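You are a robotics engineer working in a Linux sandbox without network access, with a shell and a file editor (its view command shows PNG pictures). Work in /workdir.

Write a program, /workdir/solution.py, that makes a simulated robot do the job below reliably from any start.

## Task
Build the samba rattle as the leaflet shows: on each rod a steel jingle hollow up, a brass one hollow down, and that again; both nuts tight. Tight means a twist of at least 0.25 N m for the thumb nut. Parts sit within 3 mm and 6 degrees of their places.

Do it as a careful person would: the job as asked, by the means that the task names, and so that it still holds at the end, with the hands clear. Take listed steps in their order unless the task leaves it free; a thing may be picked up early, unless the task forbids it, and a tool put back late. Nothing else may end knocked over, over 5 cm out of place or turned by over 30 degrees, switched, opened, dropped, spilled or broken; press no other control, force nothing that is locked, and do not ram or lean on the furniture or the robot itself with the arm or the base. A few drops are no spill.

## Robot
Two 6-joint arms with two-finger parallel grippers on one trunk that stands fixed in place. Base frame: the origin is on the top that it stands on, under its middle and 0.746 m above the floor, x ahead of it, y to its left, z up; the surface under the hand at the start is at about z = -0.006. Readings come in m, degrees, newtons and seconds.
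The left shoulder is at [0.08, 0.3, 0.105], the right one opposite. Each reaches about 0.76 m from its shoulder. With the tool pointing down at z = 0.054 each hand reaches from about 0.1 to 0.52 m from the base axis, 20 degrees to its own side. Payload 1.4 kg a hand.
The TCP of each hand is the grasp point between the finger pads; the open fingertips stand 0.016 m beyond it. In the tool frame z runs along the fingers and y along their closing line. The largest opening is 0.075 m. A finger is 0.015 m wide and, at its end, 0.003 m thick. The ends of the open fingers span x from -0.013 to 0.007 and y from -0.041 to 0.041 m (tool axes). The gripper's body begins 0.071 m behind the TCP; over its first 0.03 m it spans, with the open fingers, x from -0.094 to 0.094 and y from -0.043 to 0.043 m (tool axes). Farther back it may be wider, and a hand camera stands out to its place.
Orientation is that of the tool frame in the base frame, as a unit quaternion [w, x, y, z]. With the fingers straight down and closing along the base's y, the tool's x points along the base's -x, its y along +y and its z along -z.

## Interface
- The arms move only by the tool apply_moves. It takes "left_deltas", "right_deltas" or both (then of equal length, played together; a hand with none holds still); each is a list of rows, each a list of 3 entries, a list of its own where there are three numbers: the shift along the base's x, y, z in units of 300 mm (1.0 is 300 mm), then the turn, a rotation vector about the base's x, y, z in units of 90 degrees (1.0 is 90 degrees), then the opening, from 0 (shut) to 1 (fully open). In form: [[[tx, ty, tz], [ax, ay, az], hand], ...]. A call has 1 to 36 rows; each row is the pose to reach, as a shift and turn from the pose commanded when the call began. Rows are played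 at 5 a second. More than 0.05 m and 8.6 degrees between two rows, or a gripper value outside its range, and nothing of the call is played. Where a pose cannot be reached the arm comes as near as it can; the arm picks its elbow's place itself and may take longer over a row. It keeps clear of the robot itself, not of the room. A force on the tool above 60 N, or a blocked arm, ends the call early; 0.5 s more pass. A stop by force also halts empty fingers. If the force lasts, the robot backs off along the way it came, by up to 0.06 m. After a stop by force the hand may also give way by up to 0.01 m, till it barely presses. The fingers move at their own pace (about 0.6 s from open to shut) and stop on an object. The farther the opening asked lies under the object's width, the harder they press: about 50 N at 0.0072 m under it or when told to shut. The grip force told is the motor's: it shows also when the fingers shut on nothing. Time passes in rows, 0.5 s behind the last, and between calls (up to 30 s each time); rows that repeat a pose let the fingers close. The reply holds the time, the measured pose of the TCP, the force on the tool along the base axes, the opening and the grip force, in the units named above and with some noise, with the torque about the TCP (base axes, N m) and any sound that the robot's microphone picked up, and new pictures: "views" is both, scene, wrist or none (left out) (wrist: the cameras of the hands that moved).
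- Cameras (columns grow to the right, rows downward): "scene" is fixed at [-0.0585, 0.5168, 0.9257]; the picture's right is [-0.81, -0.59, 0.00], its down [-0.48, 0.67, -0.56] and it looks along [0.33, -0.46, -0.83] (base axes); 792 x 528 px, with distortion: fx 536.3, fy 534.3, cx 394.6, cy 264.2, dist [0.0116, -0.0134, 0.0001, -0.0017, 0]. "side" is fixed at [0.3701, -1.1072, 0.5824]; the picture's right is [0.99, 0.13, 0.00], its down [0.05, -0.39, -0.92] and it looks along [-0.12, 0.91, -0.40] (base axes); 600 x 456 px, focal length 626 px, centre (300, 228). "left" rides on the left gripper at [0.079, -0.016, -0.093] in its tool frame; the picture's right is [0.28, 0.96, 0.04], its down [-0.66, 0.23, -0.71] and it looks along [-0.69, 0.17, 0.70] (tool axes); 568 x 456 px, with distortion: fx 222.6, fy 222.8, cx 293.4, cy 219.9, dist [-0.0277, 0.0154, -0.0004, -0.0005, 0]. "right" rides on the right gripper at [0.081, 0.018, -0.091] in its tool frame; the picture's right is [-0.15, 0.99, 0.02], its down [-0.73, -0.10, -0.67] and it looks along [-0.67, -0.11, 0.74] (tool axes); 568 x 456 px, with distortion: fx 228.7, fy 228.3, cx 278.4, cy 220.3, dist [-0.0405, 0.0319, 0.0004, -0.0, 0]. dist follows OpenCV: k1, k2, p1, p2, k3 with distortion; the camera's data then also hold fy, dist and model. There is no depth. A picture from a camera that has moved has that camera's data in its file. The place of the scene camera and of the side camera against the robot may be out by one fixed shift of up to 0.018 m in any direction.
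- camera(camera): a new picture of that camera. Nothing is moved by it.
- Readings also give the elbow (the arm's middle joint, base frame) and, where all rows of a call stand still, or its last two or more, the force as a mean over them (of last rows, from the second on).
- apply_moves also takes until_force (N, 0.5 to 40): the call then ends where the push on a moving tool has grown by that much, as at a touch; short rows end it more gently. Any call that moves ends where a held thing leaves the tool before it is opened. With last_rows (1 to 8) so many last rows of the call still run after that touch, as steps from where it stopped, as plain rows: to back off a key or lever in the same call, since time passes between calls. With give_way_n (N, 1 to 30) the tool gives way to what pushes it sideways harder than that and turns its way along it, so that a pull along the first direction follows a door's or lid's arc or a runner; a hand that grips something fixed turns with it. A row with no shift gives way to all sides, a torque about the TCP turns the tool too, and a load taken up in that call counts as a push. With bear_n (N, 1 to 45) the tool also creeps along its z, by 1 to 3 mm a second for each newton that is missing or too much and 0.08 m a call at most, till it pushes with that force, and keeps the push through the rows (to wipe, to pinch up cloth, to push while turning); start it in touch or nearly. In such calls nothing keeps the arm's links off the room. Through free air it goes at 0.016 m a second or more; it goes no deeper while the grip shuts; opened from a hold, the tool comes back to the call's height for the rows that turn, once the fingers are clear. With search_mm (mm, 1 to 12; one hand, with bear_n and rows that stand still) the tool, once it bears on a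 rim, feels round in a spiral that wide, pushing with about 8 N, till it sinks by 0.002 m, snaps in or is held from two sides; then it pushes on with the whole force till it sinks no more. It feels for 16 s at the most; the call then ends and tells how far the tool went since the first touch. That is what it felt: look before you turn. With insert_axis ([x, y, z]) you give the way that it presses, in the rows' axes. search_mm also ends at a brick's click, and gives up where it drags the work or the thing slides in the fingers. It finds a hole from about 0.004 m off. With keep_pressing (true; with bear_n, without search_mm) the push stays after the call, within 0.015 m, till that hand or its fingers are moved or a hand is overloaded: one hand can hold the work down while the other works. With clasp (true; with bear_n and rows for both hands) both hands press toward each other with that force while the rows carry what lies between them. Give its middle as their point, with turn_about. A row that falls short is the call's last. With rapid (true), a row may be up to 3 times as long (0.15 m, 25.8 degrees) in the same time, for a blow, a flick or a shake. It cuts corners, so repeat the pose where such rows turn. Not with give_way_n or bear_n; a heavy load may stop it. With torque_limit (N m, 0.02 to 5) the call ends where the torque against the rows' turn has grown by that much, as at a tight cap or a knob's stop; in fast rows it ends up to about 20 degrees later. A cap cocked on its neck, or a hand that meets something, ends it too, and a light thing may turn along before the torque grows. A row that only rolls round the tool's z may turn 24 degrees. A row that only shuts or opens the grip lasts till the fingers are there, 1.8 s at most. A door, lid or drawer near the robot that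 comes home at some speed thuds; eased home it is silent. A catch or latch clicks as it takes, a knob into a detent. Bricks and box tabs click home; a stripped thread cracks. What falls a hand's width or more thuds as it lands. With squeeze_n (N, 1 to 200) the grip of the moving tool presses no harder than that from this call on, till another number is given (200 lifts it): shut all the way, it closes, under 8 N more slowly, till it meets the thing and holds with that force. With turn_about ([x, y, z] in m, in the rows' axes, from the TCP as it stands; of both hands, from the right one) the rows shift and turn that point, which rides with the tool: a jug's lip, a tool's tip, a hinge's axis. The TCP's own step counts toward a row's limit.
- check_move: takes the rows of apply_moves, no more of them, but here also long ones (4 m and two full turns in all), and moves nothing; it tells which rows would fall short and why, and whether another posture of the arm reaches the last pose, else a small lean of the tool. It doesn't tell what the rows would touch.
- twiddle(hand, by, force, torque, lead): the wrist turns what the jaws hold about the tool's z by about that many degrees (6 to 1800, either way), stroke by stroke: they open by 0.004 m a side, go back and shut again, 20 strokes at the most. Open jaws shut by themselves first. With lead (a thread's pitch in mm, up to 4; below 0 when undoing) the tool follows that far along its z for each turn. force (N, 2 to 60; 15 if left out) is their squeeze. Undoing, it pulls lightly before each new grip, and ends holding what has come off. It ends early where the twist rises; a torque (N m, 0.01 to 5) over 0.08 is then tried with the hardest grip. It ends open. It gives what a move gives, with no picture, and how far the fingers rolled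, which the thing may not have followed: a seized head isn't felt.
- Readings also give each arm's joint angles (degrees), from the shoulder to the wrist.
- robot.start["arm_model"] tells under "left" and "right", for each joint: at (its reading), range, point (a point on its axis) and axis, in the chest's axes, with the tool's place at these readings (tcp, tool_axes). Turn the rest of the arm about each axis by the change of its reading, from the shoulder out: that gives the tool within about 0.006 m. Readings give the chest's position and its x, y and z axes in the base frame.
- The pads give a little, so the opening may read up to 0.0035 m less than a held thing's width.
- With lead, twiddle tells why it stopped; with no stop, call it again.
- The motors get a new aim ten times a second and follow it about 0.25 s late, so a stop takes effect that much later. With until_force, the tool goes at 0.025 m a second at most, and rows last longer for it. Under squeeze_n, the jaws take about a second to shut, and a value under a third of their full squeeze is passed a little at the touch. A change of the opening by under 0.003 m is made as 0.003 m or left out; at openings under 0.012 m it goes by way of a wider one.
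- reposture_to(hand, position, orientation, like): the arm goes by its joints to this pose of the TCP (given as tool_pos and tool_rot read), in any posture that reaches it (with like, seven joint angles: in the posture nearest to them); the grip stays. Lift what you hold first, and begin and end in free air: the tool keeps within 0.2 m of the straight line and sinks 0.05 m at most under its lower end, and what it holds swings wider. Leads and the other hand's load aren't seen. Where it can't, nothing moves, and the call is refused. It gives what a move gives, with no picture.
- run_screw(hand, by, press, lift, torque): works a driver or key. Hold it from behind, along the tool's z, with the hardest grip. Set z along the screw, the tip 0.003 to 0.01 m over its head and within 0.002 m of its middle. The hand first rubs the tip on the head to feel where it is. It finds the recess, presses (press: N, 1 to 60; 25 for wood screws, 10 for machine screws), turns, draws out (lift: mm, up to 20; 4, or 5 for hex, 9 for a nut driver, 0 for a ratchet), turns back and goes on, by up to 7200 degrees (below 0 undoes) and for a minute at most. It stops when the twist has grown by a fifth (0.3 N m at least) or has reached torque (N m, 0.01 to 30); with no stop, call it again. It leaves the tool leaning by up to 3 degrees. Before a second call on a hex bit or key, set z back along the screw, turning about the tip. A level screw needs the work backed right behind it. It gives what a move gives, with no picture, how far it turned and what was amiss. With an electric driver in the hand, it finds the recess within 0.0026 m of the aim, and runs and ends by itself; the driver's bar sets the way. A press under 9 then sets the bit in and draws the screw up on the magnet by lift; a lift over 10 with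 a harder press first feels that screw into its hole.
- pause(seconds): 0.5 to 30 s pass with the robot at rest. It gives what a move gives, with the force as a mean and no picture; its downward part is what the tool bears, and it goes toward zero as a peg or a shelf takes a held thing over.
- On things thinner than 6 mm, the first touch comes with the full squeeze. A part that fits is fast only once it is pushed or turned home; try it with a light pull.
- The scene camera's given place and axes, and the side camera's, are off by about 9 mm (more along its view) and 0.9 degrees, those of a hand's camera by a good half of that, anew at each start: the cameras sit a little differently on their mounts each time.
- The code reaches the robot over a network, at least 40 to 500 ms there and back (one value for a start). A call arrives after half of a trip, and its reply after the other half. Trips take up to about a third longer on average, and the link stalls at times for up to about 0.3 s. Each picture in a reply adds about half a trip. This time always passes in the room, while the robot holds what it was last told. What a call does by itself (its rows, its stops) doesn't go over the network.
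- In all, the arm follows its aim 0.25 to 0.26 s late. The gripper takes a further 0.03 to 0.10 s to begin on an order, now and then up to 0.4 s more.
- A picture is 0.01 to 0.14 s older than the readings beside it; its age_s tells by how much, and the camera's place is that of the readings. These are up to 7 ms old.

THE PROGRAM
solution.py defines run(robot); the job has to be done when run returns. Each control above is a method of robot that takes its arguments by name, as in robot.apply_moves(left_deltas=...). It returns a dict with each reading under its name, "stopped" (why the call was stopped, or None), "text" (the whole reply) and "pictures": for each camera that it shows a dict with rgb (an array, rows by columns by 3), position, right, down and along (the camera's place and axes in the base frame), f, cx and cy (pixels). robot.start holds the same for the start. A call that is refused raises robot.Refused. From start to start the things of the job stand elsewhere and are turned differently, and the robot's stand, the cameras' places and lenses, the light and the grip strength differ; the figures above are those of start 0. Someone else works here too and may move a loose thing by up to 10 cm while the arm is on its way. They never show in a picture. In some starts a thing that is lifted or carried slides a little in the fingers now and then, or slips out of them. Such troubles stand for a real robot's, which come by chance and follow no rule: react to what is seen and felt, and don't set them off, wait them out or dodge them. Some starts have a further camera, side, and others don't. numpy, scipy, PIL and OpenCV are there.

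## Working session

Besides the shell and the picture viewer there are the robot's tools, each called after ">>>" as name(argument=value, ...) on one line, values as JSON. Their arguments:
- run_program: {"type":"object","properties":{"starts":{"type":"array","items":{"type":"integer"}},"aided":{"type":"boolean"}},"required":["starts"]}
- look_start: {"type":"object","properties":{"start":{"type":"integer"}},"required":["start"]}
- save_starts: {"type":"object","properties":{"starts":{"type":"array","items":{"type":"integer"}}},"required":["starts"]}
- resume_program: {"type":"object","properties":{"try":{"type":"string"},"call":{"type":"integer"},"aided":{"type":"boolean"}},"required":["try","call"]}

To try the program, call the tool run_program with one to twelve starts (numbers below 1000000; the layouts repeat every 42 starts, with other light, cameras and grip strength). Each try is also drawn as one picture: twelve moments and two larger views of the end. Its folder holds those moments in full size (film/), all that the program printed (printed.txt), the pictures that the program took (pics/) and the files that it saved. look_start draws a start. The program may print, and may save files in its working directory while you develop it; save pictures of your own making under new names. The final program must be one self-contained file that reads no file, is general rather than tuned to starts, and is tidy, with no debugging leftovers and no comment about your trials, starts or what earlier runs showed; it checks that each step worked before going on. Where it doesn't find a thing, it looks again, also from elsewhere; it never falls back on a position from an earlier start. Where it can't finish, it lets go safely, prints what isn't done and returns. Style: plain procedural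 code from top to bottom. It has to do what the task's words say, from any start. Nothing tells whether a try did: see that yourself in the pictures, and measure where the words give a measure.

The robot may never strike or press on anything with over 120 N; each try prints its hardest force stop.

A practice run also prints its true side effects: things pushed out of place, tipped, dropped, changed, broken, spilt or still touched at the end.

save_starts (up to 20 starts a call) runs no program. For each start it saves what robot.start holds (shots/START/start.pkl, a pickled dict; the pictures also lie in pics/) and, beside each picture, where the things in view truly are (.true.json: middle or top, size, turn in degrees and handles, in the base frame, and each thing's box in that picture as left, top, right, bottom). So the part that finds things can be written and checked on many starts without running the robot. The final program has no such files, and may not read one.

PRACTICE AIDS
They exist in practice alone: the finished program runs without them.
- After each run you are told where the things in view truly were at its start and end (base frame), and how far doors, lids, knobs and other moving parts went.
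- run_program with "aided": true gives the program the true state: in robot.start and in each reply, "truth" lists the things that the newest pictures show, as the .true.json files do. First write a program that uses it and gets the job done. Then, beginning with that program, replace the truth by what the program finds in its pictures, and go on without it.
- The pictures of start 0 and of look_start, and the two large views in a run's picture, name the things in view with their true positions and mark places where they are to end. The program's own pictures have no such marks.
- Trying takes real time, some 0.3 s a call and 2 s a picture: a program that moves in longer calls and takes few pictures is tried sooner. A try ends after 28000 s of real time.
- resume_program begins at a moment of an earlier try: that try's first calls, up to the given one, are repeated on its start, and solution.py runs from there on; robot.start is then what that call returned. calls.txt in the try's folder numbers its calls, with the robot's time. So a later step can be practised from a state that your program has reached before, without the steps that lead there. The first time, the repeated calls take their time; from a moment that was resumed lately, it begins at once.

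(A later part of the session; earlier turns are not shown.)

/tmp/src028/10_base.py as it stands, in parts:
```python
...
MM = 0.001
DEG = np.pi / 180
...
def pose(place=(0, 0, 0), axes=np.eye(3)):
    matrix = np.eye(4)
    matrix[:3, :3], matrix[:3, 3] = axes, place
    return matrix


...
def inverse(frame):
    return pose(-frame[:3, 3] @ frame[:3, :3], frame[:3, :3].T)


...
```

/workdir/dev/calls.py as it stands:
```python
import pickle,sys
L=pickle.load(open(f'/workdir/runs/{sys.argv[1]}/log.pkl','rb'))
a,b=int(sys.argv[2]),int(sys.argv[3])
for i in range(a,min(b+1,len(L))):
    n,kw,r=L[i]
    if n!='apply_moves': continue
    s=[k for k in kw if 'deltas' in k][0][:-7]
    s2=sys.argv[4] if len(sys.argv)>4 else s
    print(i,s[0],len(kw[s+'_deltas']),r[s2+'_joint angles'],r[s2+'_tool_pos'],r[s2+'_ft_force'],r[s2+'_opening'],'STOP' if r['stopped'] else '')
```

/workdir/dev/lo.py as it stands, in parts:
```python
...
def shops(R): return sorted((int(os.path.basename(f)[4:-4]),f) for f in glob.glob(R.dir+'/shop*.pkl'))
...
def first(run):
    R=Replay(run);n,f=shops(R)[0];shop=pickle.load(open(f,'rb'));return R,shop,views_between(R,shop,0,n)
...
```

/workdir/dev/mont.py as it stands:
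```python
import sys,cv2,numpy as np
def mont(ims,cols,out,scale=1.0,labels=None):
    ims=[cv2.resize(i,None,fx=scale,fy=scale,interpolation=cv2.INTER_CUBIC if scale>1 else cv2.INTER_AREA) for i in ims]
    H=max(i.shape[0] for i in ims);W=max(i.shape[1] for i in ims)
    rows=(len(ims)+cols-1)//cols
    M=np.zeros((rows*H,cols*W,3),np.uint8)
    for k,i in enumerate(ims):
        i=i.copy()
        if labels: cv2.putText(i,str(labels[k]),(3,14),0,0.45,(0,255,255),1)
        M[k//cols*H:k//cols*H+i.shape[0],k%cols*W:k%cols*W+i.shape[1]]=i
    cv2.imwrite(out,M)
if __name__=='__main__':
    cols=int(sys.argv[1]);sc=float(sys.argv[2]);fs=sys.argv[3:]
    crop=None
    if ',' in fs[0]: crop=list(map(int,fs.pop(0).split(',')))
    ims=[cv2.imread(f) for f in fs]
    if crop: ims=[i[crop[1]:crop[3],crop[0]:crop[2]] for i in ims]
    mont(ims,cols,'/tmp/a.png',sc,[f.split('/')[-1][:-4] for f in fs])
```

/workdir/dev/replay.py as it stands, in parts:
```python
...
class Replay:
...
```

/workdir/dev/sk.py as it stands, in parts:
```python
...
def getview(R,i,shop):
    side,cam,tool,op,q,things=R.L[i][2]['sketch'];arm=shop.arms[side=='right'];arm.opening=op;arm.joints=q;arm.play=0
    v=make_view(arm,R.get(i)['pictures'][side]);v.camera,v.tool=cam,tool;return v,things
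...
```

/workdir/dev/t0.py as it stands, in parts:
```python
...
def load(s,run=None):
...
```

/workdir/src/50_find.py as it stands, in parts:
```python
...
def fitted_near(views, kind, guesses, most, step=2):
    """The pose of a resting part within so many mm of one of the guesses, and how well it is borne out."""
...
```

View /tmp/a.png

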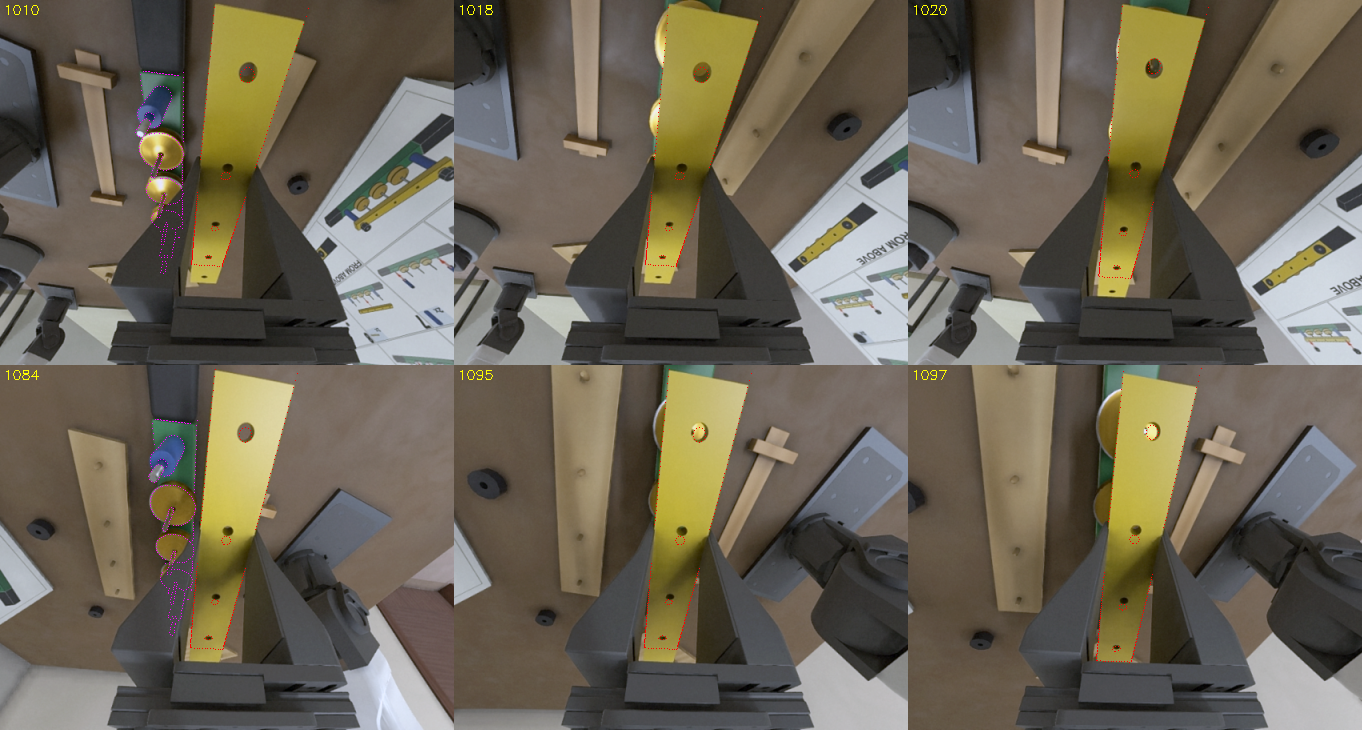

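```bash
cd /workdir && cat src/47_fine.py src/50_find.py; sed -n 1,60p src/45_rough.py
```

```text
def blended(views, height, image_of):
    """One map from many views, each cell mostly from the views nearest to it."""
    total, weights = 0, 1e-9
    for view in views:
        image, mask = from_above(view, height, image_of(view), view.mask)
        weight = mask * cv2.resize(norm(MAP[2::5, 2::5] - view.camera[:3, 3]) ** -6, None, fx=5, fy=5)
        total, weights = total + image * weight, weights + weight
    return np.where(weights > 1e-9, total / weights, np.nan).astype(np.float32)


def candidates(views, kind, region=True, lift=0):
    """Likely poses for parts of a kind, the likeliest first: where the map has their colour and shape."""
    if kind in ("frame", "rail"):
        rim = np.vstack([corners(np.linspace(-118, 118, 10), (-17, 17), [0]), corners((-125, 125), (-8, 0, 8), [0])])
        outward = np.where(np.abs(rim) >= [125 * MM, 17 * MM, 1], np.sign(rim), 0)
        turns = np.arange(0, 180, 2) * DEG
    else:
        rim = ring(BODIES[kind][0, 0] / MM, 0, count=16)
        outward, turns = unit(rim), [0]
    for view in views:
        view.likeness.clear()
    level = blended(views, max(STORED_AT[kind], 12 * MM) + lift, lambda view: likeness(view, kind))
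    plain = np.nan_to_num(level, nan=np.nanmedian(level))
    cells = np.flatnonzero((cv2.morphologyEx(plain, cv2.MORPH_GRADIENT, np.ones((25, 25))) > 0.3) & region)
    scores, headings = np.zeros(level.size), np.zeros(level.size)
    for turn in turns:
        inner, outer = [np.round((rim + side * outward) @ rot(-UP * turn) / CELL).astype(int) @ [1, level.shape[1], 0]
                        for side in (-5 * MM, 7 * MM)]
        score = np.mean([np.nan_to_num(level.take(cells + a, mode="clip") - level.take(cells + b, mode="clip"),
                                       nan=0.1).clip(-0.5, 0.5) for a, b in zip(inner, outer)], axis=0) * 2
        better = score > scores[cells]
        scores[cells[better]], headings[cells[better]] = score[better], turn
    scores = cv2.GaussianBlur(scores.reshape(level.shape), (0, 0), 0.8).ravel()
    places, found = MAP.reshape(-1, 3), []
    while scores.max() > 0.4 and len(found) < 12:
        best = scores.argmax()
        found.append(pose(places[best] + UP * STORED_AT[kind], rot(UP * headings[best])))
        found[-1][3, 0] = scores[best] * 1e-12  # dev
        scores[norm(places - places[best]) < max(1.5 * norm(rim).max(), 20 * MM)] = 0
    return found


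def fine_calibration(arms, views):
    """Fit the arms' errors, together with the places of the larger parts, to those parts' edges."""
    kinds, guesses = zip(*[(kind, place) for kind, count in (("frame", 1), ("rail", 1), ("steel", 6), ("brass", 6))
                           for place in candidates(views, kind)[:count]])
    places, expected = list(guesses), [arm.errors for arm in arms]
    spread = np.concatenate([ERROR_SPREAD] * 2 + [
        leeway(10, 0.1, 0.05, 3) if kind == "frame" else leeway(10, 0.5, 1, 3) for kind in kinds])
    for reach in (12, 9, 6, 4, 3, 3, 2, 2):
        rows = []
        for view in views:
            arm, column = view.arm, 18 * (view.arm is arms[1])
            twists = np.array([step_between(view.tool, true_pose(arm, view.joints, arm.errors + 1e-6 * one)) / 1e-6
                               for one in np.eye(18)])
            for index, (kind, place) in enumerate(zip(kinds, places)):
                if norm(place[:3, 3] - view.camera[:3, 3]) < 0.48:
                    terms = edge_terms(view, SHAPES[kind], place, reach)[0] * 0.4
                    shifts = twists[:, :3] + np.cross(twists[:, 3:], place[:3, 3] - view.tool[:3, 3])
                    row = np.zeros((len(terms), len(spread) + 1))
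                    row[:, column:column + 18] = -terms[:, :6] @ np.c_[shifts, twists[:, 3:]].T
                    row[:, 36 + 6 * index:42 + 6 * index], row[:, -1] = terms[:, :6], terms[:, 6]
                    rows.append(row)
        straying = [arm.errors - errors for arm, errors in zip(arms, expected)] + list(map(step_between, guesses, places))
        step = best_step(np.vstack(rows), np.concatenate(straying), spread)
        for arm, change in zip(arms, step[:36].reshape(2, 18)):
            arm.errors = arm.errors + change
        places = list(map(nudged, places, step[36:].reshape(-1, 6)))
        for view in views:
            place_view(view)
    arms[0].dbg = kinds, guesses, places, np.vstack(rows)[:, -1]  # dev


# ---------------------------------------------------------------- finding things

SURVEY = DEG * np.array([
    [0, 0, 88, 85, 90, 0], [-20, -12, 104, 76, 90, 20], [-20, -10, 98, 85, 80, 110], [45, -5, 92, 85, 80, 95],
    [45, 12, 78, 84, 100, 30], [55, -12, 100, 78, 90, -5], [70, 0, 88, 85, 80, -50], [55, 0, 88, 85, 105, -110],
    [15, 0, 88, 85, 105, -115], [-10, -5, 92, 85, 78, -85], [25, 5, 80, 82, 90, -25], [0, 5, 82, 85, 100, 50],
    [0, -24, 110, 85, 90, 0]])
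CLOSE_SURVEY = np.vstack([np.linspace(a, b, 2, endpoint=False) for a, b in zip(SURVEY, np.roll(SURVEY, -1, axis=0))])
SIDE_LOOKS = DEG * np.array([[-50, -14, 102, 85, 90, -10], [-50, -14, 102, 85, 90, 55]])
LEANS = {"steel": (0, 180, 20, 45), "brass": (0, 180, 20, 45), "sleeve": (0, 90), "rail": [0], "nut": (0, 90, 180)}


def shows(view, place):
    """Whether a place is in a view, and hidden neither by the hand nor by the robot's mast and shoulders."""
    sight = np.linspace(place[:2, 3], view.camera[:2, 3], 40)[:, None]
    stands = [view.arm.points[0, :2], view.arm.other.points[0, :2], [0, 0]]
    around = carry(pose(place[:3, 3]), ring(16, 0, count=6))[None]
    return norm(sight - stands).min() > 45 * MM and sample(view.mask, pixels(view, around)).all()


def best_views(views, place, count=5):
    """The nearest views that show this place."""
    showing = [view for view in views if shows(view, place)]
    return sorted(showing, key=lambda view: norm(view.camera[:3, 3] - place[:3, 3]))[:count]


def resting_poses(kind, place):
    """The ways in which a part can lie at a place, on the table or on a board."""
    turns = [(heading(place[:3, 0]), tilt) for tilt in LEANS[kind] if tilt % 180 == 0]
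    turns += [(turn * DEG, tilt) for tilt in LEANS[kind] if tilt % 180
              for turn in range(0, 180 if kind == "sleeve" else 360, 15 if tilt == 90 else 40)]
    lying = [tilted(place[:3, 3], turn, tilt * DEG) for turn, tilt in turns]
    return [raised(way, floor * MM - underside(kind, way)) for way in lying for floor in (0, 8)]


def play_of(kind, place):
    """How far a resting part may be from where it is guessed."""
    turn = 15 if kind == "nut" else 2
    if kind in JINGLES:
        return leeway(3, 1.5, 2 if np.sin(lean(place)) < 0.1 else 8, turn)
    if np.sin(lean(place)) > 0.7:
        return np.array([1.5 * MM, 3 * MM, 3 * MM, 8 * DEG, 0.5 * DEG, turn * DEG])
    return leeway(3, 1.5, 0.2, turn)


def fitted_near(views, kind, guesses, most, step=2):
    """The pose of a resting part within so many mm of one of the guesses, and how well it is borne out."""
    shape, fits = SHAPES[kind], []
    for guess in guesses[0], searched(views, shape, guesses, level_shifts(most, step)):
        place, support = fitted(views, shape, guess, play_of(kind, guess))
        fits.append((place, (support + np.mean([on_edges(view, shape, place) for view in views])) / 2))
    return max(fits, key=lambda fit: fit[1])


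def on_peg(kind, place):
    return kind in JINGLES and abs(place[2, 3] - STORED_AT[kind]) < 3 * MM and lean(place) < 8 * DEG


def hole_contrast(view, kind, place):
    """How much the spot where a jingle's hole should be stands out from all around it. In a bowl it is fainter."""
    middles = SHAPES[kind][0][1].mean(axis=0) + level_shifts(1, 1)[:, None]
    spots = pixels(view, carry(place, middles + np.vstack([np.zeros(3), ring(4.5, 0, count=8)])))
    colours = np.log(sample(view.image, spots) + 10)
    colours = colours - 0.6 * colours.mean(axis=2, keepdims=True)
    return norm(colours[:, 1:] - colours[:, :1]).min(axis=1).max() + 0.1 * (middles[0, 0, 2] * place[2, 2] < 0)


def which_way_up(views, kind, place):
    """A jingle's outline is the same either way up, but off its peg its hole tells."""
    if kind not in JINGLES or on_peg(kind, place):
        return place
    return max(place, place @ pose(axes=rot([np.pi, 0, 0])),
               key=lambda way: sum(hole_contrast(view, kind, way) for view in views))


def settle(views, kind, place):
    """How a part lies near a place, and how well the views bear that out."""
    stored, support = fitted_near(views, kind, [place], 24 if kind == "sleeve" else 6)
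    likely = abs(stored[2, 3] - place[2, 3]) < 3 * MM
    if support < 0.68 or not likely:
        other, other_support = fitted_near(views, kind, resting_poses(kind, place), 24 if kind == "sleeve" else 12)
        if other_support > support + 0.1 * likely:
            return which_way_up(views, kind, other), other_support
    return which_way_up(views, kind, stored), support


def find(shop, views, kind, count):
    """The poses of up to so many loose parts of a kind."""
    found, pins = [], [shop.frame @ pose([x * MM, 0, 0]) for x in RODS + POSTS]
    for lift in (0, -13 * MM):
        for place in candidates(views, kind, shop.table > -25 * MM, lift):
            near, sure = best_views(views, place, 8 if kind == "rail" else 5), [fit[0] for fit in found if fit[1] > 0.6]
            if near and len(sure) < count and all(apart(place, other) > 18 * MM for other in sure):
                place, support = settle(near, kind, place)
                note("find", kind, place[:3, 3] / MM, round(lean(place) / DEG), round(support, 2))  # dev
                doubts = [apart(place, other) < 12 * MM for other in shop.empty + [part.place for part in shop.loose]]
                if support > 0.42 and all(apart(place, pin) > 8 * MM for pin in pins):
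                    found.append((place, support - 0.2 * sum(doubts)))
    places = []
    for place, _ in sorted(found, key=lambda fit: -fit[1]):
        if all(apart(place, other) > 16 * MM for other in places):
            places.append(place)
    return places[:count]


def find_frame(shop, views, guesses, along, across):
    """Find the frame within so many mm of one of the guesses, and give its pose as these views have it."""
    shape, best = assembly(shop.built), (None, 0.25)
    shifts = corners(np.arange(-along, along + 1, 2), np.arange(-across, across + 1), [0])
    for guess in guesses:
        near = best_views(views, guess, 8) or views
        guess = searched(near, shape, [guess], shifts @ guess[:3, :3].T)
        best = max(best, fitted(near, shape, guess, leeway(2, 1.2, 0.25, 1)), key=lambda fit: fit[1])
    place = best[0]
    require(place is not None, "the frame is not where it was")
    note("frame", step_between(shop.frame, place) * SHOW, round(best[1], 2))  # dev
    sketch(views[-1], (list(shop.built), place))  # dev
    shop.frame = pose(place[:3, 3] * [1, 1, 0], rot(UP * heading(place[:3, 0])))
    return place


def seek_frame(shop, views):
    """Find the frame where it was or, from many views, anywhere: by its bar or by the rail on top of it."""
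    places = [shop.frame] if shop.built else []
    if len(views) > 1:
        places += candidates(views, "frame")[:2]
        if any(part.kind == "rail" for part in shop.built):
            places += candidates(views, "rail", lift=50 * MM)[:2]
    turned = [place @ pose(axes=rot(UP * np.pi * (place[:3, 0] @ shop.frame[:3, 0] < 0))) for place in places]
    return find_frame(shop, views, [at_height(place, 0) for place in turned], 20, 8)


def missing(shop):
    """How many parts of each kind are still to go on the frame."""
    return Counter(COUNT) - Counter(part.kind for part in shop.built)


def take_stock(shop, views):
    """Find the frame and all the parts that are still to go on it."""
    shop.bare, shop.loose = bare_map(views), []
    seek_frame(shop, views)
    for kind, count in missing(shop).items():
        shop.loose += [SimpleNamespace(kind=kind, place=place) for place in find(shop, views, kind, count)]


def sweep(arm, postures):
    """Pictures from one arm in each of these postures."""
    views = []
    for joints in postures:
        follow(arm, [joints])
        views.append(look(arm))
    follow(arm, [FOLDED])
    return views


def side_looks(shop, arm):
    """The postures for a look beside the robot, if the table goes on there."""
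    return [joints for joints in SIDE_LOOKS
            if read_map(shop.table, hand_balls(arm, joints, FULL_OPENING)[0][None]).min() > 50 * MM]


def open_shop(robot):
    """What is known about the arms and the things, before the first look."""
    arms = [make_arm(robot, side) for side in ("left", "right")]
    arms[0].other, arms[1].other = arms[1], arms[0]
    return SimpleNamespace(robot=robot, arms=arms, frame=pose(axes=rot(UP * np.pi / 2)),
                           built=[], loose=[], pegs=[], empty=[], failed=[], tight=0)


def survey(shop):
    """Look over the table with both hands, learn the arms' errors and find all the parts."""
    arms, robot = shop.arms, shop.robot
    views = [make_view(arm, robot.start["pictures"][arm.side]) for arm in arms]
    follow(arms[1], [SURVEY[0], FOLDED])
    for arm in arms:
        views += sweep(arm, SURVEY)
        own = [view for view in views if view.arm is arm]
        find_mount(arm, own)
        rough_calibration(arm, own)
    fine_calibration(arms, views)
    shop.table = table_map(views)
    for arm in arms:
        views += sweep(arm, side_looks(shop, arm))
    take_stock(shop, views)
    shop.pegs = [part.place for part in shop.loose if on_peg(part.kind, part.place)]


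# ---------------------------------------------------------------- the table from above

CELL = 2 * MM
MAP = np.stack(np.meshgrid(np.arange(-0.2, 0.9, CELL), np.arange(-0.9, 1.0, CELL), [0.0]), axis=-1)[:, :, 0]
MIDDLE = norm((MAP - [0.3, 0, 0]) / [0.2, 0.45, 1]) < 1    # the cells right ahead of the arms


def from_above(view, height, *images):
    """Images of a view, as they fall on the cells of the map at this height."""
    places = cv2.resize(pixels(view, MAP[2::5, 2::5] + UP * height).astype(np.float32), None, fx=5, fy=5)
    return [sample(image, places) for image in images]


def rough_calibration(arm, views):
    """Find the joints' offsets from marks that show in several pictures."""
    sift = cv2.SIFT_create(contrastThreshold=0.012)
    seen = []
    for view in views:
        grey, mask = from_above(view, 10 * MM, view.image.mean(axis=2).clip(0, 255).astype(np.uint8), view.mask)
        spots = sift.detect(grey, cv2.erode(mask, np.ones((9, 9), np.uint8)))
        spots = {spot.pt: cv2.KeyPoint(*spot.pt, spot.size, 0, 0, spot.octave) for spot in spots if spot.size < 8}
        spots, looks = sift.compute(grey, list(spots.values()))
        points = np.array([(*spot.pt, 0) for spot in spots]).reshape(-1, 3) * CELL + MAP[0, 0] + UP * 10 * MM
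        seen.append((points, looks, unit(carry(inverse(view.camera), points))))
    pairs = []
    for (i, (points, looks, rays)), (j, (others, other_looks, other_rays)) in combinations(enumerate(seen), 2):
        if min(len(points), len(others)) > 2:
            for best, second in cv2.BFMatcher().knnMatch(looks, other_looks, 2):
                a, b = best.queryIdx, best.trainIdx
                if best.distance < min(200, 0.8 * second.distance) and norm(points[a] - others[b]) < 70 * MM:
                    pairs.append((i, j, rays[a], other_rays[b]))
    first, second, first_rays, second_rays = map(np.array, zip(*pairs))

    def misses(change):
        errors = ERROR_MEAN + np.r_[change, np.zeros(12)] * ERROR_SPREAD
        cameras = np.array([true_pose(arm, view.joints, errors) @ arm.mount for view in views])
        a = np.einsum("nij,nj->ni", cameras[first, :3, :3], first_rays)
        b = np.einsum("nij,nj->ni", cameras[second, :3, :3], second_rays)
        base = cameras[second, :3, 3] - cameras[first, :3, 3]
        across_a, across_b = np.cross(base, a), np.cross(base, b)
        apart = 250 * (across_a * b).sum(axis=1) / (np.hypot(norm(across_a), norm(across_b)) + 1e-9)
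        return np.r_[np.sign(apart) * np.sqrt(np.log1p((apart / slack) ** 2)) * 0.5, change]

    change = np.zeros(6)
    for slack in (8, 3, 1):
        change = least_squares(misses, change).x
    arm.errors = ERROR_MEAN + np.r_[change, np.zeros(12)] * ERROR_SPREAD
    start = views[0].joints
    arm.errors[6:9] = chain(arm, start)[0][:3, 3] + UP * 5 * MM - true_pose(arm, start)[:3, 3]
    for view in views:
        place_view(view)
    arm.dbg = len(first), np.percentile(np.abs(misses(change)) * 2, [25, 50, 75])  # dev
```

```bash
cd /workdir && cat dev/lo.py dev/replay.py dev/harness.py | head -170; sed -n '/^def searched/,/^def /p;/^def level_shifts/,/^def /p;/^def on_edges/,/^def /p' src/4*.py
```

```text
# helpers: views of a recorded survey / look_over
exec(open('/workdir/dev/t0.py').read())
def shops(R): return sorted((int(os.path.basename(f)[4:-4]),f) for f in glob.glob(R.dir+'/shop*.pkl'))
def views_between(R,shop,a,b):
    V=[]
    for i in range(a,b+1):
        r=R.L[i][2]
        if 'left_tool_pos' in r:
            for arm in shop.arms: take_readings(arm,r)
        for arm in shop.arms:
            if arm.side in r['pictures']: V.append(make_view(arm,R.get(i)['pictures'][arm.side]));V[-1].call=i
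    return V
def first(run):
    R=Replay(run);n,f=shops(R)[0];shop=pickle.load(open(f,'rb'));return R,shop,views_between(R,shop,0,n)
def last(run):
    R=Replay(run);(a,_),(n,f)=shops(R)[-2:];shop=pickle.load(open(f,'rb'));return R,shop,views_between(R,shop,a+1,n)
def topdown(V,h=0): return np.nan_to_num(np.dstack([blended(V,h,lambda v:v.image[...,c]) for c in(2,1,0)]))
def cell(p): return tuple(((np.asarray(p)[:2]-MAP[0,0,:2])/CELL).round().astype(int).tolist())
SHOW=np.repeat([1e3,1/DEG],3)
def sketch(*a): pass
_s=open('/workdir/dev/sk.py').read();exec(_s[_s.index('def getview'):_s.index('if __name__')])
cv2.setNumThreads(1)
def keeps_clear(*a): return True
import pickle,glob,cv2,numpy as np,sys,os
sys.path.insert(0,'/workdir/dev')
from mont import mont
np.set_printoptions(precision=2,suppress=True,linewidth=200)
def source(extra=()):
    return ''.join(open(f).read() for f in sorted(glob.glob('/workdir/src/*.py'))+list(extra))
class End(BaseException): pass
class Replay:
    class Refused(Exception): pass
    def __init__(s,run):
        s.dir=f'/workdir/runs/{run}';s.L=pickle.load(open(s.dir+'/log.pkl','rb'));s.i=0
        for c in('left','right','scene','side'):
            fs=sorted(glob.glob(f'{s.dir}/pics/*_{c}.png'),key=lambda f:int(os.path.basename(f).split('_')[0]))
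            ps=[r['pictures'][c] for _,_,r in s.L if c in r['pictures']]
            for p,f in zip(ps[::-1],fs[::-1]):p['file']=f
        s.start=s.get(0)
    def get(s,i):
        r=dict(s.L[i][2]);r['pictures']={c:{**p,'rgb':cv2.imread(p['file'])[...,::-1].copy()} for c,p in r['pictures'].items() if 'file' in p};return r
    def __getattr__(s,name):
        if name.startswith('__'): raise AttributeError(name)
        def f(**kw):
            if name=='check_move' and (s.i+1>=len(s.L) or s.L[s.i+1][0]!=name): return dict(text='',stopped=None,pictures={})
            s.i+=1
            while s.i<len(s.L) and name!='check_move' and s.L[s.i][0]=='check_move': s.i+=1
            if s.i>=len(s.L) or s.L[s.i][0]!=name: raise End(s.i)
            if 'refused' in s.L[s.i][2]: raise s.Refused(s.L[s.i][2]['refused'])
            return s.get(s.i)
        return f


# ---- dev harness
import pickle as _pk, time as _tm
_LOG=[]
class _Rec:
    def __init__(s,r):
        s._r=r;s.start=r.start;s.Refused=r.Refused;s.n=0;s._note('start',{},r.start)
    def _note(s,name,kw,r):
        _LOG.append((name,kw,{k:(v if k!='pictures' else {c:{a:b for a,b in p.items() if a!='rgb'} for c,p in v.items()}) for k,v in r.items()}))
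    def __getattr__(s,name):
        if name.startswith('__'): raise AttributeError(name)
        def f(**kw):
            s.n+=1
            try: r=getattr(s._r,name)(**kw)
            except s.Refused as e:
                _LOG.append((name,kw,{'refused':str(e),'pictures':{}}));raise
            s._note(name,kw,r)
            if r.get('stopped') or 'out of reach' in r['text']: note('!!',name,r.get('stopped'),[v for k,v in r.items() if 'out of reach' in k])
            for k,v in r.items():
                if 'sound' in k or 'heard' in k: note('!! sound',v)
            return r
        return f
_run=run
def run(robot):
    global _R
    _R=_Rec(robot)
    try: _run(_R)
    finally:
        if type(robot).__name__!='Replay': _pk.dump(_LOG,open('log.pkl','wb'))
        print('cpu',round(_tm.process_time()))
SHOW=np.repeat([1e3,1/DEG],3)
np.set_printoptions(precision=2,suppress=True,linewidth=200)
def note(*a): print(_R.n,*a,file=open('notes.txt','a'))
def sketch(view,*things):
    _LOG[-1][2]['sketch']=(view.arm.side,view.camera,view.tool,view.opening,view.joints,_LOG[-1][2].get('sketch',[()])[-1]+things)
def checkpoint(shop):
    for a in shop.arms: a.robot=None
    shop.robot=None;rep=[a.reply for a in shop.arms]
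    for a in shop.arms: a.reply={k:v for k,v in a.reply.items() if k!='pictures'}
    _pk.dump(shop,open(f'shop{_R.n}.pkl','wb'));note('checkpoint')
    for a in shop.arms: a.robot=_R
    shop.robot=_R
def restore(robot):
    import zlib,base64
    shop=_pk.loads(zlib.decompress(base64.b64decode(_STATE)));shop.robot=robot;shop.table=shop.table.astype(np.float32)*0.004
    for a in shop.arms: a.robot=robot
    return shop
def on_edges(view, shape, place):
    """The share of a shape's outlines and marks that lies right on edges, whatever their colours."""
    hits = [np.zeros(4)]
    for colour, _, places, normals in silhouettes(view, shape, place):
        offsets, strength = edge_offsets(view.image, places, normals, 2)
        hits.append((strength > (4 if colour == "nut" else 8)) * np.exp(-2 * offsets ** 2))
    return np.concatenate(hits).mean()


def leeway(across, up, tilt, turn):
def searched(views, shape, guesses, shifts):
    """Of the guessed poses and their shifts, the one whose outlines lie best on edges in the pictures."""
    results = []
    for guess in guesses:
        score, count = np.zeros(len(shifts)), 4
        for view in views:
            for colour, points, _, normals in silhouettes(view, shape, guess):
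                every = len(points) // 80 + 1
                places = pixels(view, points[::every] + shifts[:, None])
                inner, outer = places - 1.7 * normals[::every], places + 1.7 * normals[::every]
                ratio = (sample(view.image, inner) + 10) / (sample(view.image, outer) + 10)
                evidence = norm(np.log(ratio)).clip(0, 0.5) * 0.6
                if colour != "mark":
                    like = likeness(view, colour)
                    evidence += (sample(like, inner) - sample(like, outer)).clip(-0.3, 0.5)
                score += (evidence * sample(view.mask, places)).sum(axis=1)
                count += places.shape[1]
        score = score / count - 0.5 * norm(shifts)
        results.append((score.max(), pose(shifts[score.argmax()]) @ guess))
    return max(results, key=lambda result: result[0])[1]


def level_shifts(most, step=2):
def level_shifts(most, step=2):
    return corners(np.arange(-most, most + 0.1, step), np.arange(-most, most + 0.1, step), [0])


# ---------------------------------------------------------------- the table from above

CELL = 2 * MM
MAP = np.stack(np.meshgrid(np.arange(-0.2, 0.9, CELL), np.arange(-0.9, 1.0, CELL), [0.0]), axis=-1)[:, :, 0]
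MIDDLE = norm((MAP - [0.3, 0, 0]) / [0.2, 0.45, 1]) < 1    # the cells right ahead of the arms


def from_above(view, height, *images):
```

```bash
cd /workdir && sed -n '/def getview/,/if __name__/p' dev/sk.py; cat > dev/t_railslide.py <<'E'
exec(open('/workdir/dev/lo.py').read())
import time
for d in sorted(glob.glob('/workdir/runs/02[678]_start*')):
    run=os.path.basename(d)
    if not os.path.exists(d+'/log.pkl'): continue
    R=Replay(run);n,f=shops(R)[0];shop=pickle.load(open(f,'rb'))
    prev=-99
    for i,(name,kw,r) in enumerate(R.L):
        sk=r.get('sketch')
        if sk and len(sk[-1])==1 and isinstance(sk[-1][0][0],str) and sk[-1][0][0] in('rail','frame') and sk[3]>0.055:
            kind,place=sk[-1][0]
            view=getview(R,shop,i)
            out=[]
            for off in (0,50,-56,90):
                g=place@pose([off*MM,4*MM,0])
                t=time.time()
                p,s=fitted_near([view],kind,[g@pose([x*MM,0,0]) for x in (0,-24,24,-48,48,-72,72,-96,96)],12,1)
                out.append('%6.1f %.2f'%((inverse(place)@p)[0,3]/MM,s))
            print(run,i,kind,' | '.join(out),round(time.time()-t,1),flush=True)
E
python3 dev/t_railslide.py 2>&1 | tail -50
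```

```text
def getview(R,i,shop):
    side,cam,tool,op,q,things=R.L[i][2]['sketch'];arm=shop.arms[side=='right'];arm.opening=op;arm.joints=q;arm.play=0
    v=make_view(arm,R.get(i)['pictures'][side]);v.camera,v.tool=cam,tool;return v,things
def getshop(R): return pickle.load(open(sorted(glob.glob(R.dir+'/shop*.pkl'),key=lambda f:(len(f),f))[0],'rb'))
def draw(v,things,sc,crop=None,gamma=0.75):
    im=cv2.resize((255*(bgr(v)/255)**gamma).astype(np.uint8),None,fx=sc,fy=sc,interpolation=cv2.INTER_CUBIC if sc>1 else cv2.INTER_AREA)
    m=v.mask;v.mask=hand_mask(v,True)
    for k,p in things:
        for c,_,uv,_ in silhouettes(v,SHAPES[k] if isinstance(k,str) else assembly(k),p): dots(im,uv,(0,0,255) if isinstance(k,str) and k!='frame' else (255,0,255),sc)
    v.mask=m
    if crop is not None: c=[int(x*sc) for x in crop];im=im[c[1]:c[3],c[0]:c[2]]
    return im
if __name__=='__main__':
Traceback (most recent call last):
  File "/workdir/dev/t_railslide.py", line 12, in <module>
    view=getview(R,shop,i)
  File "<string>", line 2, in getview
TypeError: list indices must be integers or slices, not types.SimpleNamespace
```

```bash
cd /workdir && sed -i 's/view=getview(R,shop,i)/view=getview(R,i,shop)[0]/' dev/t_railslide.py && python3 dev/t_railslide.py 2>&1 | tail -50
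```

```text
026_start127 506 rail    0.0 0.94 |   -0.0 0.94 |    0.0 0.94 |   -0.0 0.94 0.1
026_start128 1100 rail   -0.0 0.85 |   -0.0 0.85 |   -0.0 0.85 |   -0.0 0.85 0.1
026_start129 752 rail    0.0 0.89 |    0.0 0.89 |    0.0 0.89 |    0.0 0.89 0.1
026_start131 809 rail   -0.0 0.91 |   -0.0 0.91 |   -0.0 0.91 |   -0.0 0.91 0.1
026_start135 637 rail   -0.0 0.89 |   -0.0 0.89 |   -0.0 0.89 |   55.7 0.80 0.1
026_start136 750 rail   -0.0 0.90 |   -0.0 0.90 |   -0.0 0.90 |   -0.0 0.91 0.1
026_start137 778 rail   -0.0 0.93 |   -0.0 0.93 |   -0.0 0.93 |   -0.0 0.93 0.1
026_start138 1920 rail    0.0 0.62 |    0.0 0.62 |    0.0 0.62 |    0.0 0.62 0.1
026_start139 1175 rail    0.0 0.93 |    0.0 0.93 |    0.0 0.93 |    0.0 0.93 0.1
026_start141 646 rail    0.0 0.92 |   -0.1 0.92 |    0.0 0.92 |    0.0 0.92 0.1
026_start141 719 rail   -0.0 0.91 |   -0.0 0.91 |   -0.0 0.92 |   -0.0 0.92 0.1
026_start141 793 rail   -0.0 0.92 |    0.0 0.92 |   -0.0 0.92 |   -0.0 0.92 0.1
027_start142 710 rail   -0.0 0.88 |   -0.0 0.88 |   -0.0 0.88 |    0.0 0.88 0.1
027_start143 849 rail   -0.1 0.94 |    0.0 0.94 |   -0.1 0.94 |   -0.1 0.94 0.1
027_start144 770 rail    0.0 0.87 |   -0.0 0.87 |    0.0 0.87 |    0.0 0.87 0.1
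027_start145 618 rail    0.0 0.87 |    0.0 0.86 |    0.0 0.86 |    0.0 0.86 0.1
027_start146 805 rail    0.0 0.94 |   -0.0 0.93 |    0.0 0.93 |   -0.0 0.93 0.1
027_start148 780 rail    0.0 0.91 |    0.0 0.91 |  -56.0 0.79 |    0.0 0.91 0.1
027_start149 621 rail   -0.0 0.91 |   -0.0 0.91 |    0.0 0.91 |   -0.0 0.91 0.1
027_start150 1389 rail    0.0 0.86 |    0.0 0.86 |    0.0 0.87 |    0.0 0.86 0.1
027_start152 829 rail   -0.0 0.83 |   -0.0 0.83 |    0.0 0.83 |   -0.0 0.83 0.1
027_start152 1156 rail   -0.1 0.88 |   -0.1 0.88 |   -0.1 0.88 |   -0.1 0.88 0.1
027_start152 1249 rail   -0.0 0.88 |   -0.0 0.88 |   -0.0 0.88 |   -0.0 0.88 0.1
027_start152 1346 rail   -0.0 0.88 |   -0.0 0.88 |   -0.0 0.88 |   -0.0 0.88 0.1
027_start152 1443 rail   -0.0 0.88 |   -0.0 0.88 |    0.0 0.88 |   -0.0 0.88 0.1
027_start152 1540 rail   -0.1 0.87 |   -0.1 0.87 |   -0.1 0.87 |   -0.0 0.87 0.1
027_start152 1639 rail   -0.0 0.89 |   -0.0 0.89 |   -0.0 0.89 |   -0.0 0.89 0.1
027_start152 1736 rail   -0.0 0.87 |    0.0 0.87 |    0.0 0.87 |    0.0 0.87 0.1
028_start153 889 rail    0.0 0.93 |   -0.0 0.93 |    0.0 0.93 |    0.0 0.93 0.1
028_start154 655 rail   -0.0 0.84 |   -0.0 0.84 |   -0.0 0.84 |   -0.0 0.84 0.1
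028_start155 77 frame    0.8 0.84 |    0.9 0.85 |    0.9 0.85 |    0.8 0.85 0.1
028_start155 3021 rail    0.0 0.86 |   -0.0 0.86 |   -0.0 0.86 |    0.0 0.86 0.1
028_start155 3107 rail    0.1 0.91 |    0.1 0.91 |    0.1 0.91 |    0.1 0.91 0.1
028_start156 874 rail    0.1 0.92 |    0.1 0.91 |   -0.0 0.92 |   -0.1 0.92 0.1
028_start157 898 rail   -0.2 0.90 |   -0.0 0.90 |   -0.1 0.90 |   -0.2 0.90 0.1
028_start158 485 rail    0.0 0.93 |    0.0 0.93 |    0.0 0.93 |   56.0 0.85 0.1
028_start159 1012 rail    0.0 0.88 |   -0.0 0.88 |    0.0 0.88 |   -0.0 0.88 0.1
028_start160 757 rail   -0.1 0.87 |   -0.1 0.87 |   -0.1 0.87 |   -0.1 0.87 0.1
028_start189 680 rail   -0.0 0.90 |   -0.0 0.90 |   -0.0 0.90 |   -0.0 0.90 0.1
028_start194 875 rail    0.0 0.77 |    0.0 0.77 |    0.0 0.77 |    0.0 0.77 0.1
028_start194 990 rail  -49.3 0.72 |  -49.4 0.72 |  -49.4 0.72 |    1.9 0.64 0.1
028_start194 1283 rail   -0.1 0.88 |   -0.1 0.88 |    0.7 0.88 |   56.0 0.79 0.1
```

```bash
cd /workdir && python3 - <<'E'
exec(open('/workdir/dev/lo.py').read())
R,shop,V=first('028_start153')
print(shop.arms[0].limits/DEG)
E
awk '$1>=280 && $1<=294' runs/028_start153/notes.txt | cut -c1-140; echo; awk '$1>=440 && $1<=454' runs/028_start156/notes.txt | cut -c1-140;  echo; awk '$1>=370 && $1<=404' runs/028_start153/notes.txt | cut -c1-160
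```

```text
[[-148.  173.]
 [ -88.  118.]
 [   2.  175.]
 [ -88.   88.]
 [   2.  178.]
 [-118.  118.]]
282 frame [-1.18  0.22 -0.13 -0.15 -0.05  0.19] 0.55
282 on pin [ 0.16 -1.08  0.25 -0.12  0.14 -0.02] 0.78
282 PLAN brass 56 left (30, 30, 0.65)
288 part [ 2.45  2.23  0.31 -0.36  1.15  0.01] 0.69
292 TROUBLE the fingers met something

440 held [ 1.03  0.09  2.92  0.66 -0.31 -0.09] 0.8 0.66
440 frame [ 0.3  -0.06 -0.24  0.03 -0.13  0.04] 0.62
440 miss [0.19 0.07 1.87] 0.0
442 held [ 1.03  0.09  2.92  0.66 -0.31 -0.09] 3.0 0.69
442 frame [-0.09 -0.25 -0.32  0.11 -0.13 -0.08] 0.6
442 sunk [ 0.82 -0.34  9.95] [-1.0, 1.6, 0.0]
443 down [ 0.65 -0.01 28.64] [-0.2, 0.2, 2.2]
447 frame [-0.89 -0.17 -0.77  0.   -0.02 -0.2 ] 0.77
447 on pin [-0.95 -0.05  1.71 -0.16  0.94  0.02] 0.71
447 PLAN steel 56 left (30, 30, 0.51)
450 part [-0.28 -1.2   1.35  0.23  0.18 -0.04] 0.88
452 TROUBLE the fingers met something

372 held [-0.43 -0.03 -0.2  -0.08  1.72  0.06] 1.9 0.6
372 frame [-0.87 -0.53  1.23 -0.35 -0.37 -0.36] 0.49
374 held [-0.43 -0.03 -0.2  -0.08  1.72  0.06] 1.9 0.57
374 frame [-0.61  1.57  0.02 -0.13  0.15  0.18] 0.38
374 miss [  1.65   2.69 -10.89] 0.0
376 nudge [-0.    0.15  0.    0.43  0.32  0.  ] [-0.04  0.37 -0.32  0.39  0.27 -0.02] [ 0.13  0.27  0.12 -0.49  0.04 -0.09]
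377 nudge [ 0.   -0.    0.    0.32  0.    0.  ] [ 0.01  0.18 -0.49  0.42  0.03  0.01] [ 0.12  0.24  0.1  -0.44  0.03 -0.08]
378 nudge [-0.   -0.    0.    0.26  0.    0.  ] [ 0.    0.01  0.   -0.    0.    0.  ] [ 0.11  0.21  0.09 -0.18  0.03 -0.07]
379 nudge [-0.   -0.    0.    0.26  0.    0.  ] [-0.01 -0.09  0.02  0.61 -0.02 -0.01] [ 0.1   0.19  0.08 -0.16  0.03 -0.07]
380 nudge [ 0.    0.    0.   -0.36  0.    0.  ] [-0.06  0.1   0.01 -0.98 -0.04 -0.  ] [ 0.09  0.17  0.08 -0.14  0.02 -0.06]
381 nudge [ 0.   -0.    0.    0.57  0.    0.  ] [ 0.01 -0.22  0.47 -0.32  0.05  0.01] [ 0.08  0.16  0.07  0.75  0.02 -0.05]
382 nudge [ 0.   -0.12  0.    0.53  0.    0.  ] [ 0.04 -0.2   0.31  0.92  0.   -0.01] [ 0.07  0.14  0.06  0.68  0.02 -0.05]
383 held [-0.43 -0.03 -0.2  -0.08  1.72  0.06] 2.5 0.52
383 frame [ 0.04  0.44  0.13 -0.14 -0.28 -0.16] 0.49
383 miss [0.65 2.6  1.87] 0.0
387 nudge [-0.   -0.23  0.   -0.53 -0.19  0.  ] [ 0.02  0.34 -0.22  0.02 -0.52  0.03] [ 0.05  0.24 -0.81  0.69  0.01 -0.03]
388 nudge [-0.   -0.46  0.   -0.4   0.28  0.  ] [-0.08 -0.01 -0.4   0.01  0.3  -0.02] [ 0.04 -0.22 -0.73  0.28  0.01 -0.03]
389 nudge [-0.   -0.28  0.   -0.11  0.11  0.  ] [ 0.02 -0.08 -0.9  -0.11  0.3   0.03] [ 0.04 -0.41 -0.41  0.25  0.01 -0.03]
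391 nudge [-0.   -0.    0.    0.1  -0.16  0.  ] [-0.13 -0.46  0.48  0.41 -0.59 -0.08] [ 0.03 -0.33 -0.33  0.2   0.01 -0.02]
392 held [-0.43 -0.03 -0.2  -0.08  1.72  0.06] 2.8 0.56
392 frame [ 0.23  0.55 -0.46  0.08 -0.07  0.13] 0.39
392 miss [ 2.21  1.92 -1.51] 0.0
394 nudge [-0.    0.92  0.    0.19  0.41  0.  ] [ 0.16  1.69 -0.69  0.91  0.76 -0.  ] [ 0.02  0.43 -0.19  0.16  0.01 -0.02]
395 nudge [ 0.   -0.42  0.   -0.3  -0.33  0.  ] [ 0.    0.08 -1.23  0.39 -0.59  0.02] [ 0.02 -0.06  0.46 -0.52  0.01 -0.02]
396 nudge [-0.    0.    0.    0.19  0.17  0.  ] [ 0.08 -0.05  0.32 -0.4   0.22  0.07] [ 0.02 -0.06  0.41  0.08  0.01 -0.01]
397 nudge [-0.   -0.    0.    0.33  0.    0.  ] [-0.1   0.01  0.7   0.59 -0.2  -0.02] [ 0.02 -0.05  0.3   0.07  0.   -0.01]
401 held [-0.43 -0.03 -0.2  -0.08  1.72  0.06] 3.3 0.49
401 frame [ 0.12  0.64 -0.33  0.22 -0.39  0.13] 0.42
401 miss [2.54 1.67 0.98] 0.0
403 nudge [0.   0.72 0.   0.   0.58 0.  ] [ 0.01  0.86 -0.15  0.15  0.73 -0.02] [ 0.01  0.66 -0.81  0.61  0.   -0.01]
403 TROUBLE the hand does not get over the pin
```

```bash
cd /workdir && python3 dev/calls.py 028_start153 286 294 | cut -c1-220; python3 dev/calls.py 028_start156 448 454 | cut -c1-220; python3 dev/sk.py 028_start153 1 1 288; cp /tmp/a.png /tmp/b.png; python3 dev/sk.py 028_start156 1 1 450; python3 -c "
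import cv2,numpy as np
cv2.imwrite('/tmp/a.png',np.hstack([cv2.imread('/tmp/b.png'),cv2.imread('/tmp/a.png')]))"
```

```text
286 l 14 [63.7, 41.1, 0.0, 49.5, 44.7, 87.6, -1.7] [0.3106, -0.2196, 0.159] [-1.3, 2.4, -1.5] 0.073 
287 l 8 [64.5, 54.7, 0.0, 44.1, 47.7, 87.8, -1.4] [0.306, -0.228, 0.0543] [2.6, -5.6, 0.6] 0.073 
289 l 3 [64.3, 55.6, 0.0, 39.5, 49.9, 87.6, -1.8] [0.3108, -0.2329, 0.0702] [-2.5, 5.2, 0.0] 0.056 
290 l 4 [64.3, 53.9, 0.0, 49.5, 43.6, 87.7, -1.8] [0.3065, -0.2244, 0.0363] [2.3, -5.8, 0.6] 0.056 
291 l 4 [64.3, 52.9, 0.0, 48.6, 43.5, 87.6, -1.8] [0.3088, -0.2287, 0.0525] [1.7, -1.9, -0.7] 0.056 
292 l 9 [64.3, 55.3, 0.0, 45.5, 45.1, 87.5, -1.8] [0.3094, -0.232, 0.0453] [-1.0, 0.1, 0.5] 0.056 
293 l 4 [64.3, 55.3, 0.0, 45.2, 45.5, 87.6, -1.8] [0.3092, -0.2311, 0.0452] [-2.4, 2.6, -0.2] 0.056 
294 l 6 [64.2, 60.6, 0.0, 24.9, 60.4, 87.5, -1.9] [0.3105, -0.232, 0.09] [-0.5, 0.6, -0.4] 0.056 
448 l 16 [-11.4, 47.9, 0.0, 35.4, 59.7, 90.4, -2.8] [0.6098, 0.4145, 0.1518] [-7.9, -2.0, -4.2] 0.073 
449 l 8 [-11.4, 52.0, 0.0, 47.7, 51.1, 90.1, -2.9] [0.6069, 0.4127, 0.0537] [8.9, 1.8, 1.2] 0.073 
451 l 3 [-11.3, 48.4, 0.0, 54.9, 44.1, 90.6, -2.6] [0.6103, 0.4134, 0.0559] [-0.4, 0.3, -0.5] 0.0559 
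452 l 9 [-11.3, 48.6, 0.0, 58.9, 39.2, 90.4, -2.8] [0.6134, 0.4141, 0.0377] [0.1, 0.6, 1.4] 0.0559 
453 l 4 [-11.2, 48.6, 0.0, 59.0, 39.2, 90.5, -2.8] [0.6131, 0.4133, 0.0377] [0.3, -0.5, 0.3] 0.0559 
454 l 7 [-11.2, 48.2, 0.0, 49.2, 48.9, 90.4, -2.8] [0.6127, 0.4131, 0.0841] [-5.5, -1.2, -1.7] 0.0559 
```

View /tmp/a.png

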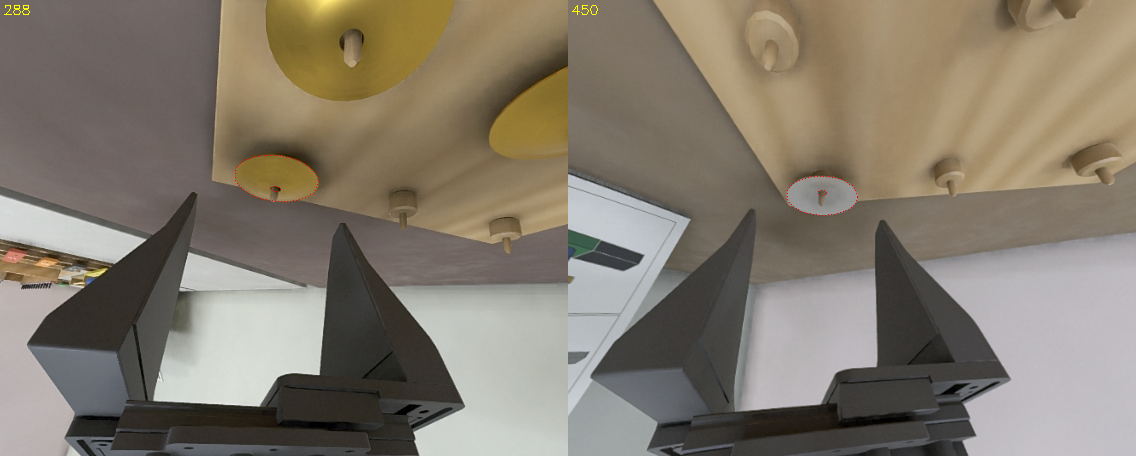

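```bash
cd /workdir; grep -n "correct_aim" src/*.py
```

```text
src/30_move.py:52:def correct_aim(arm):
src/60_plan.py:122:    correct_aim(arm)
```

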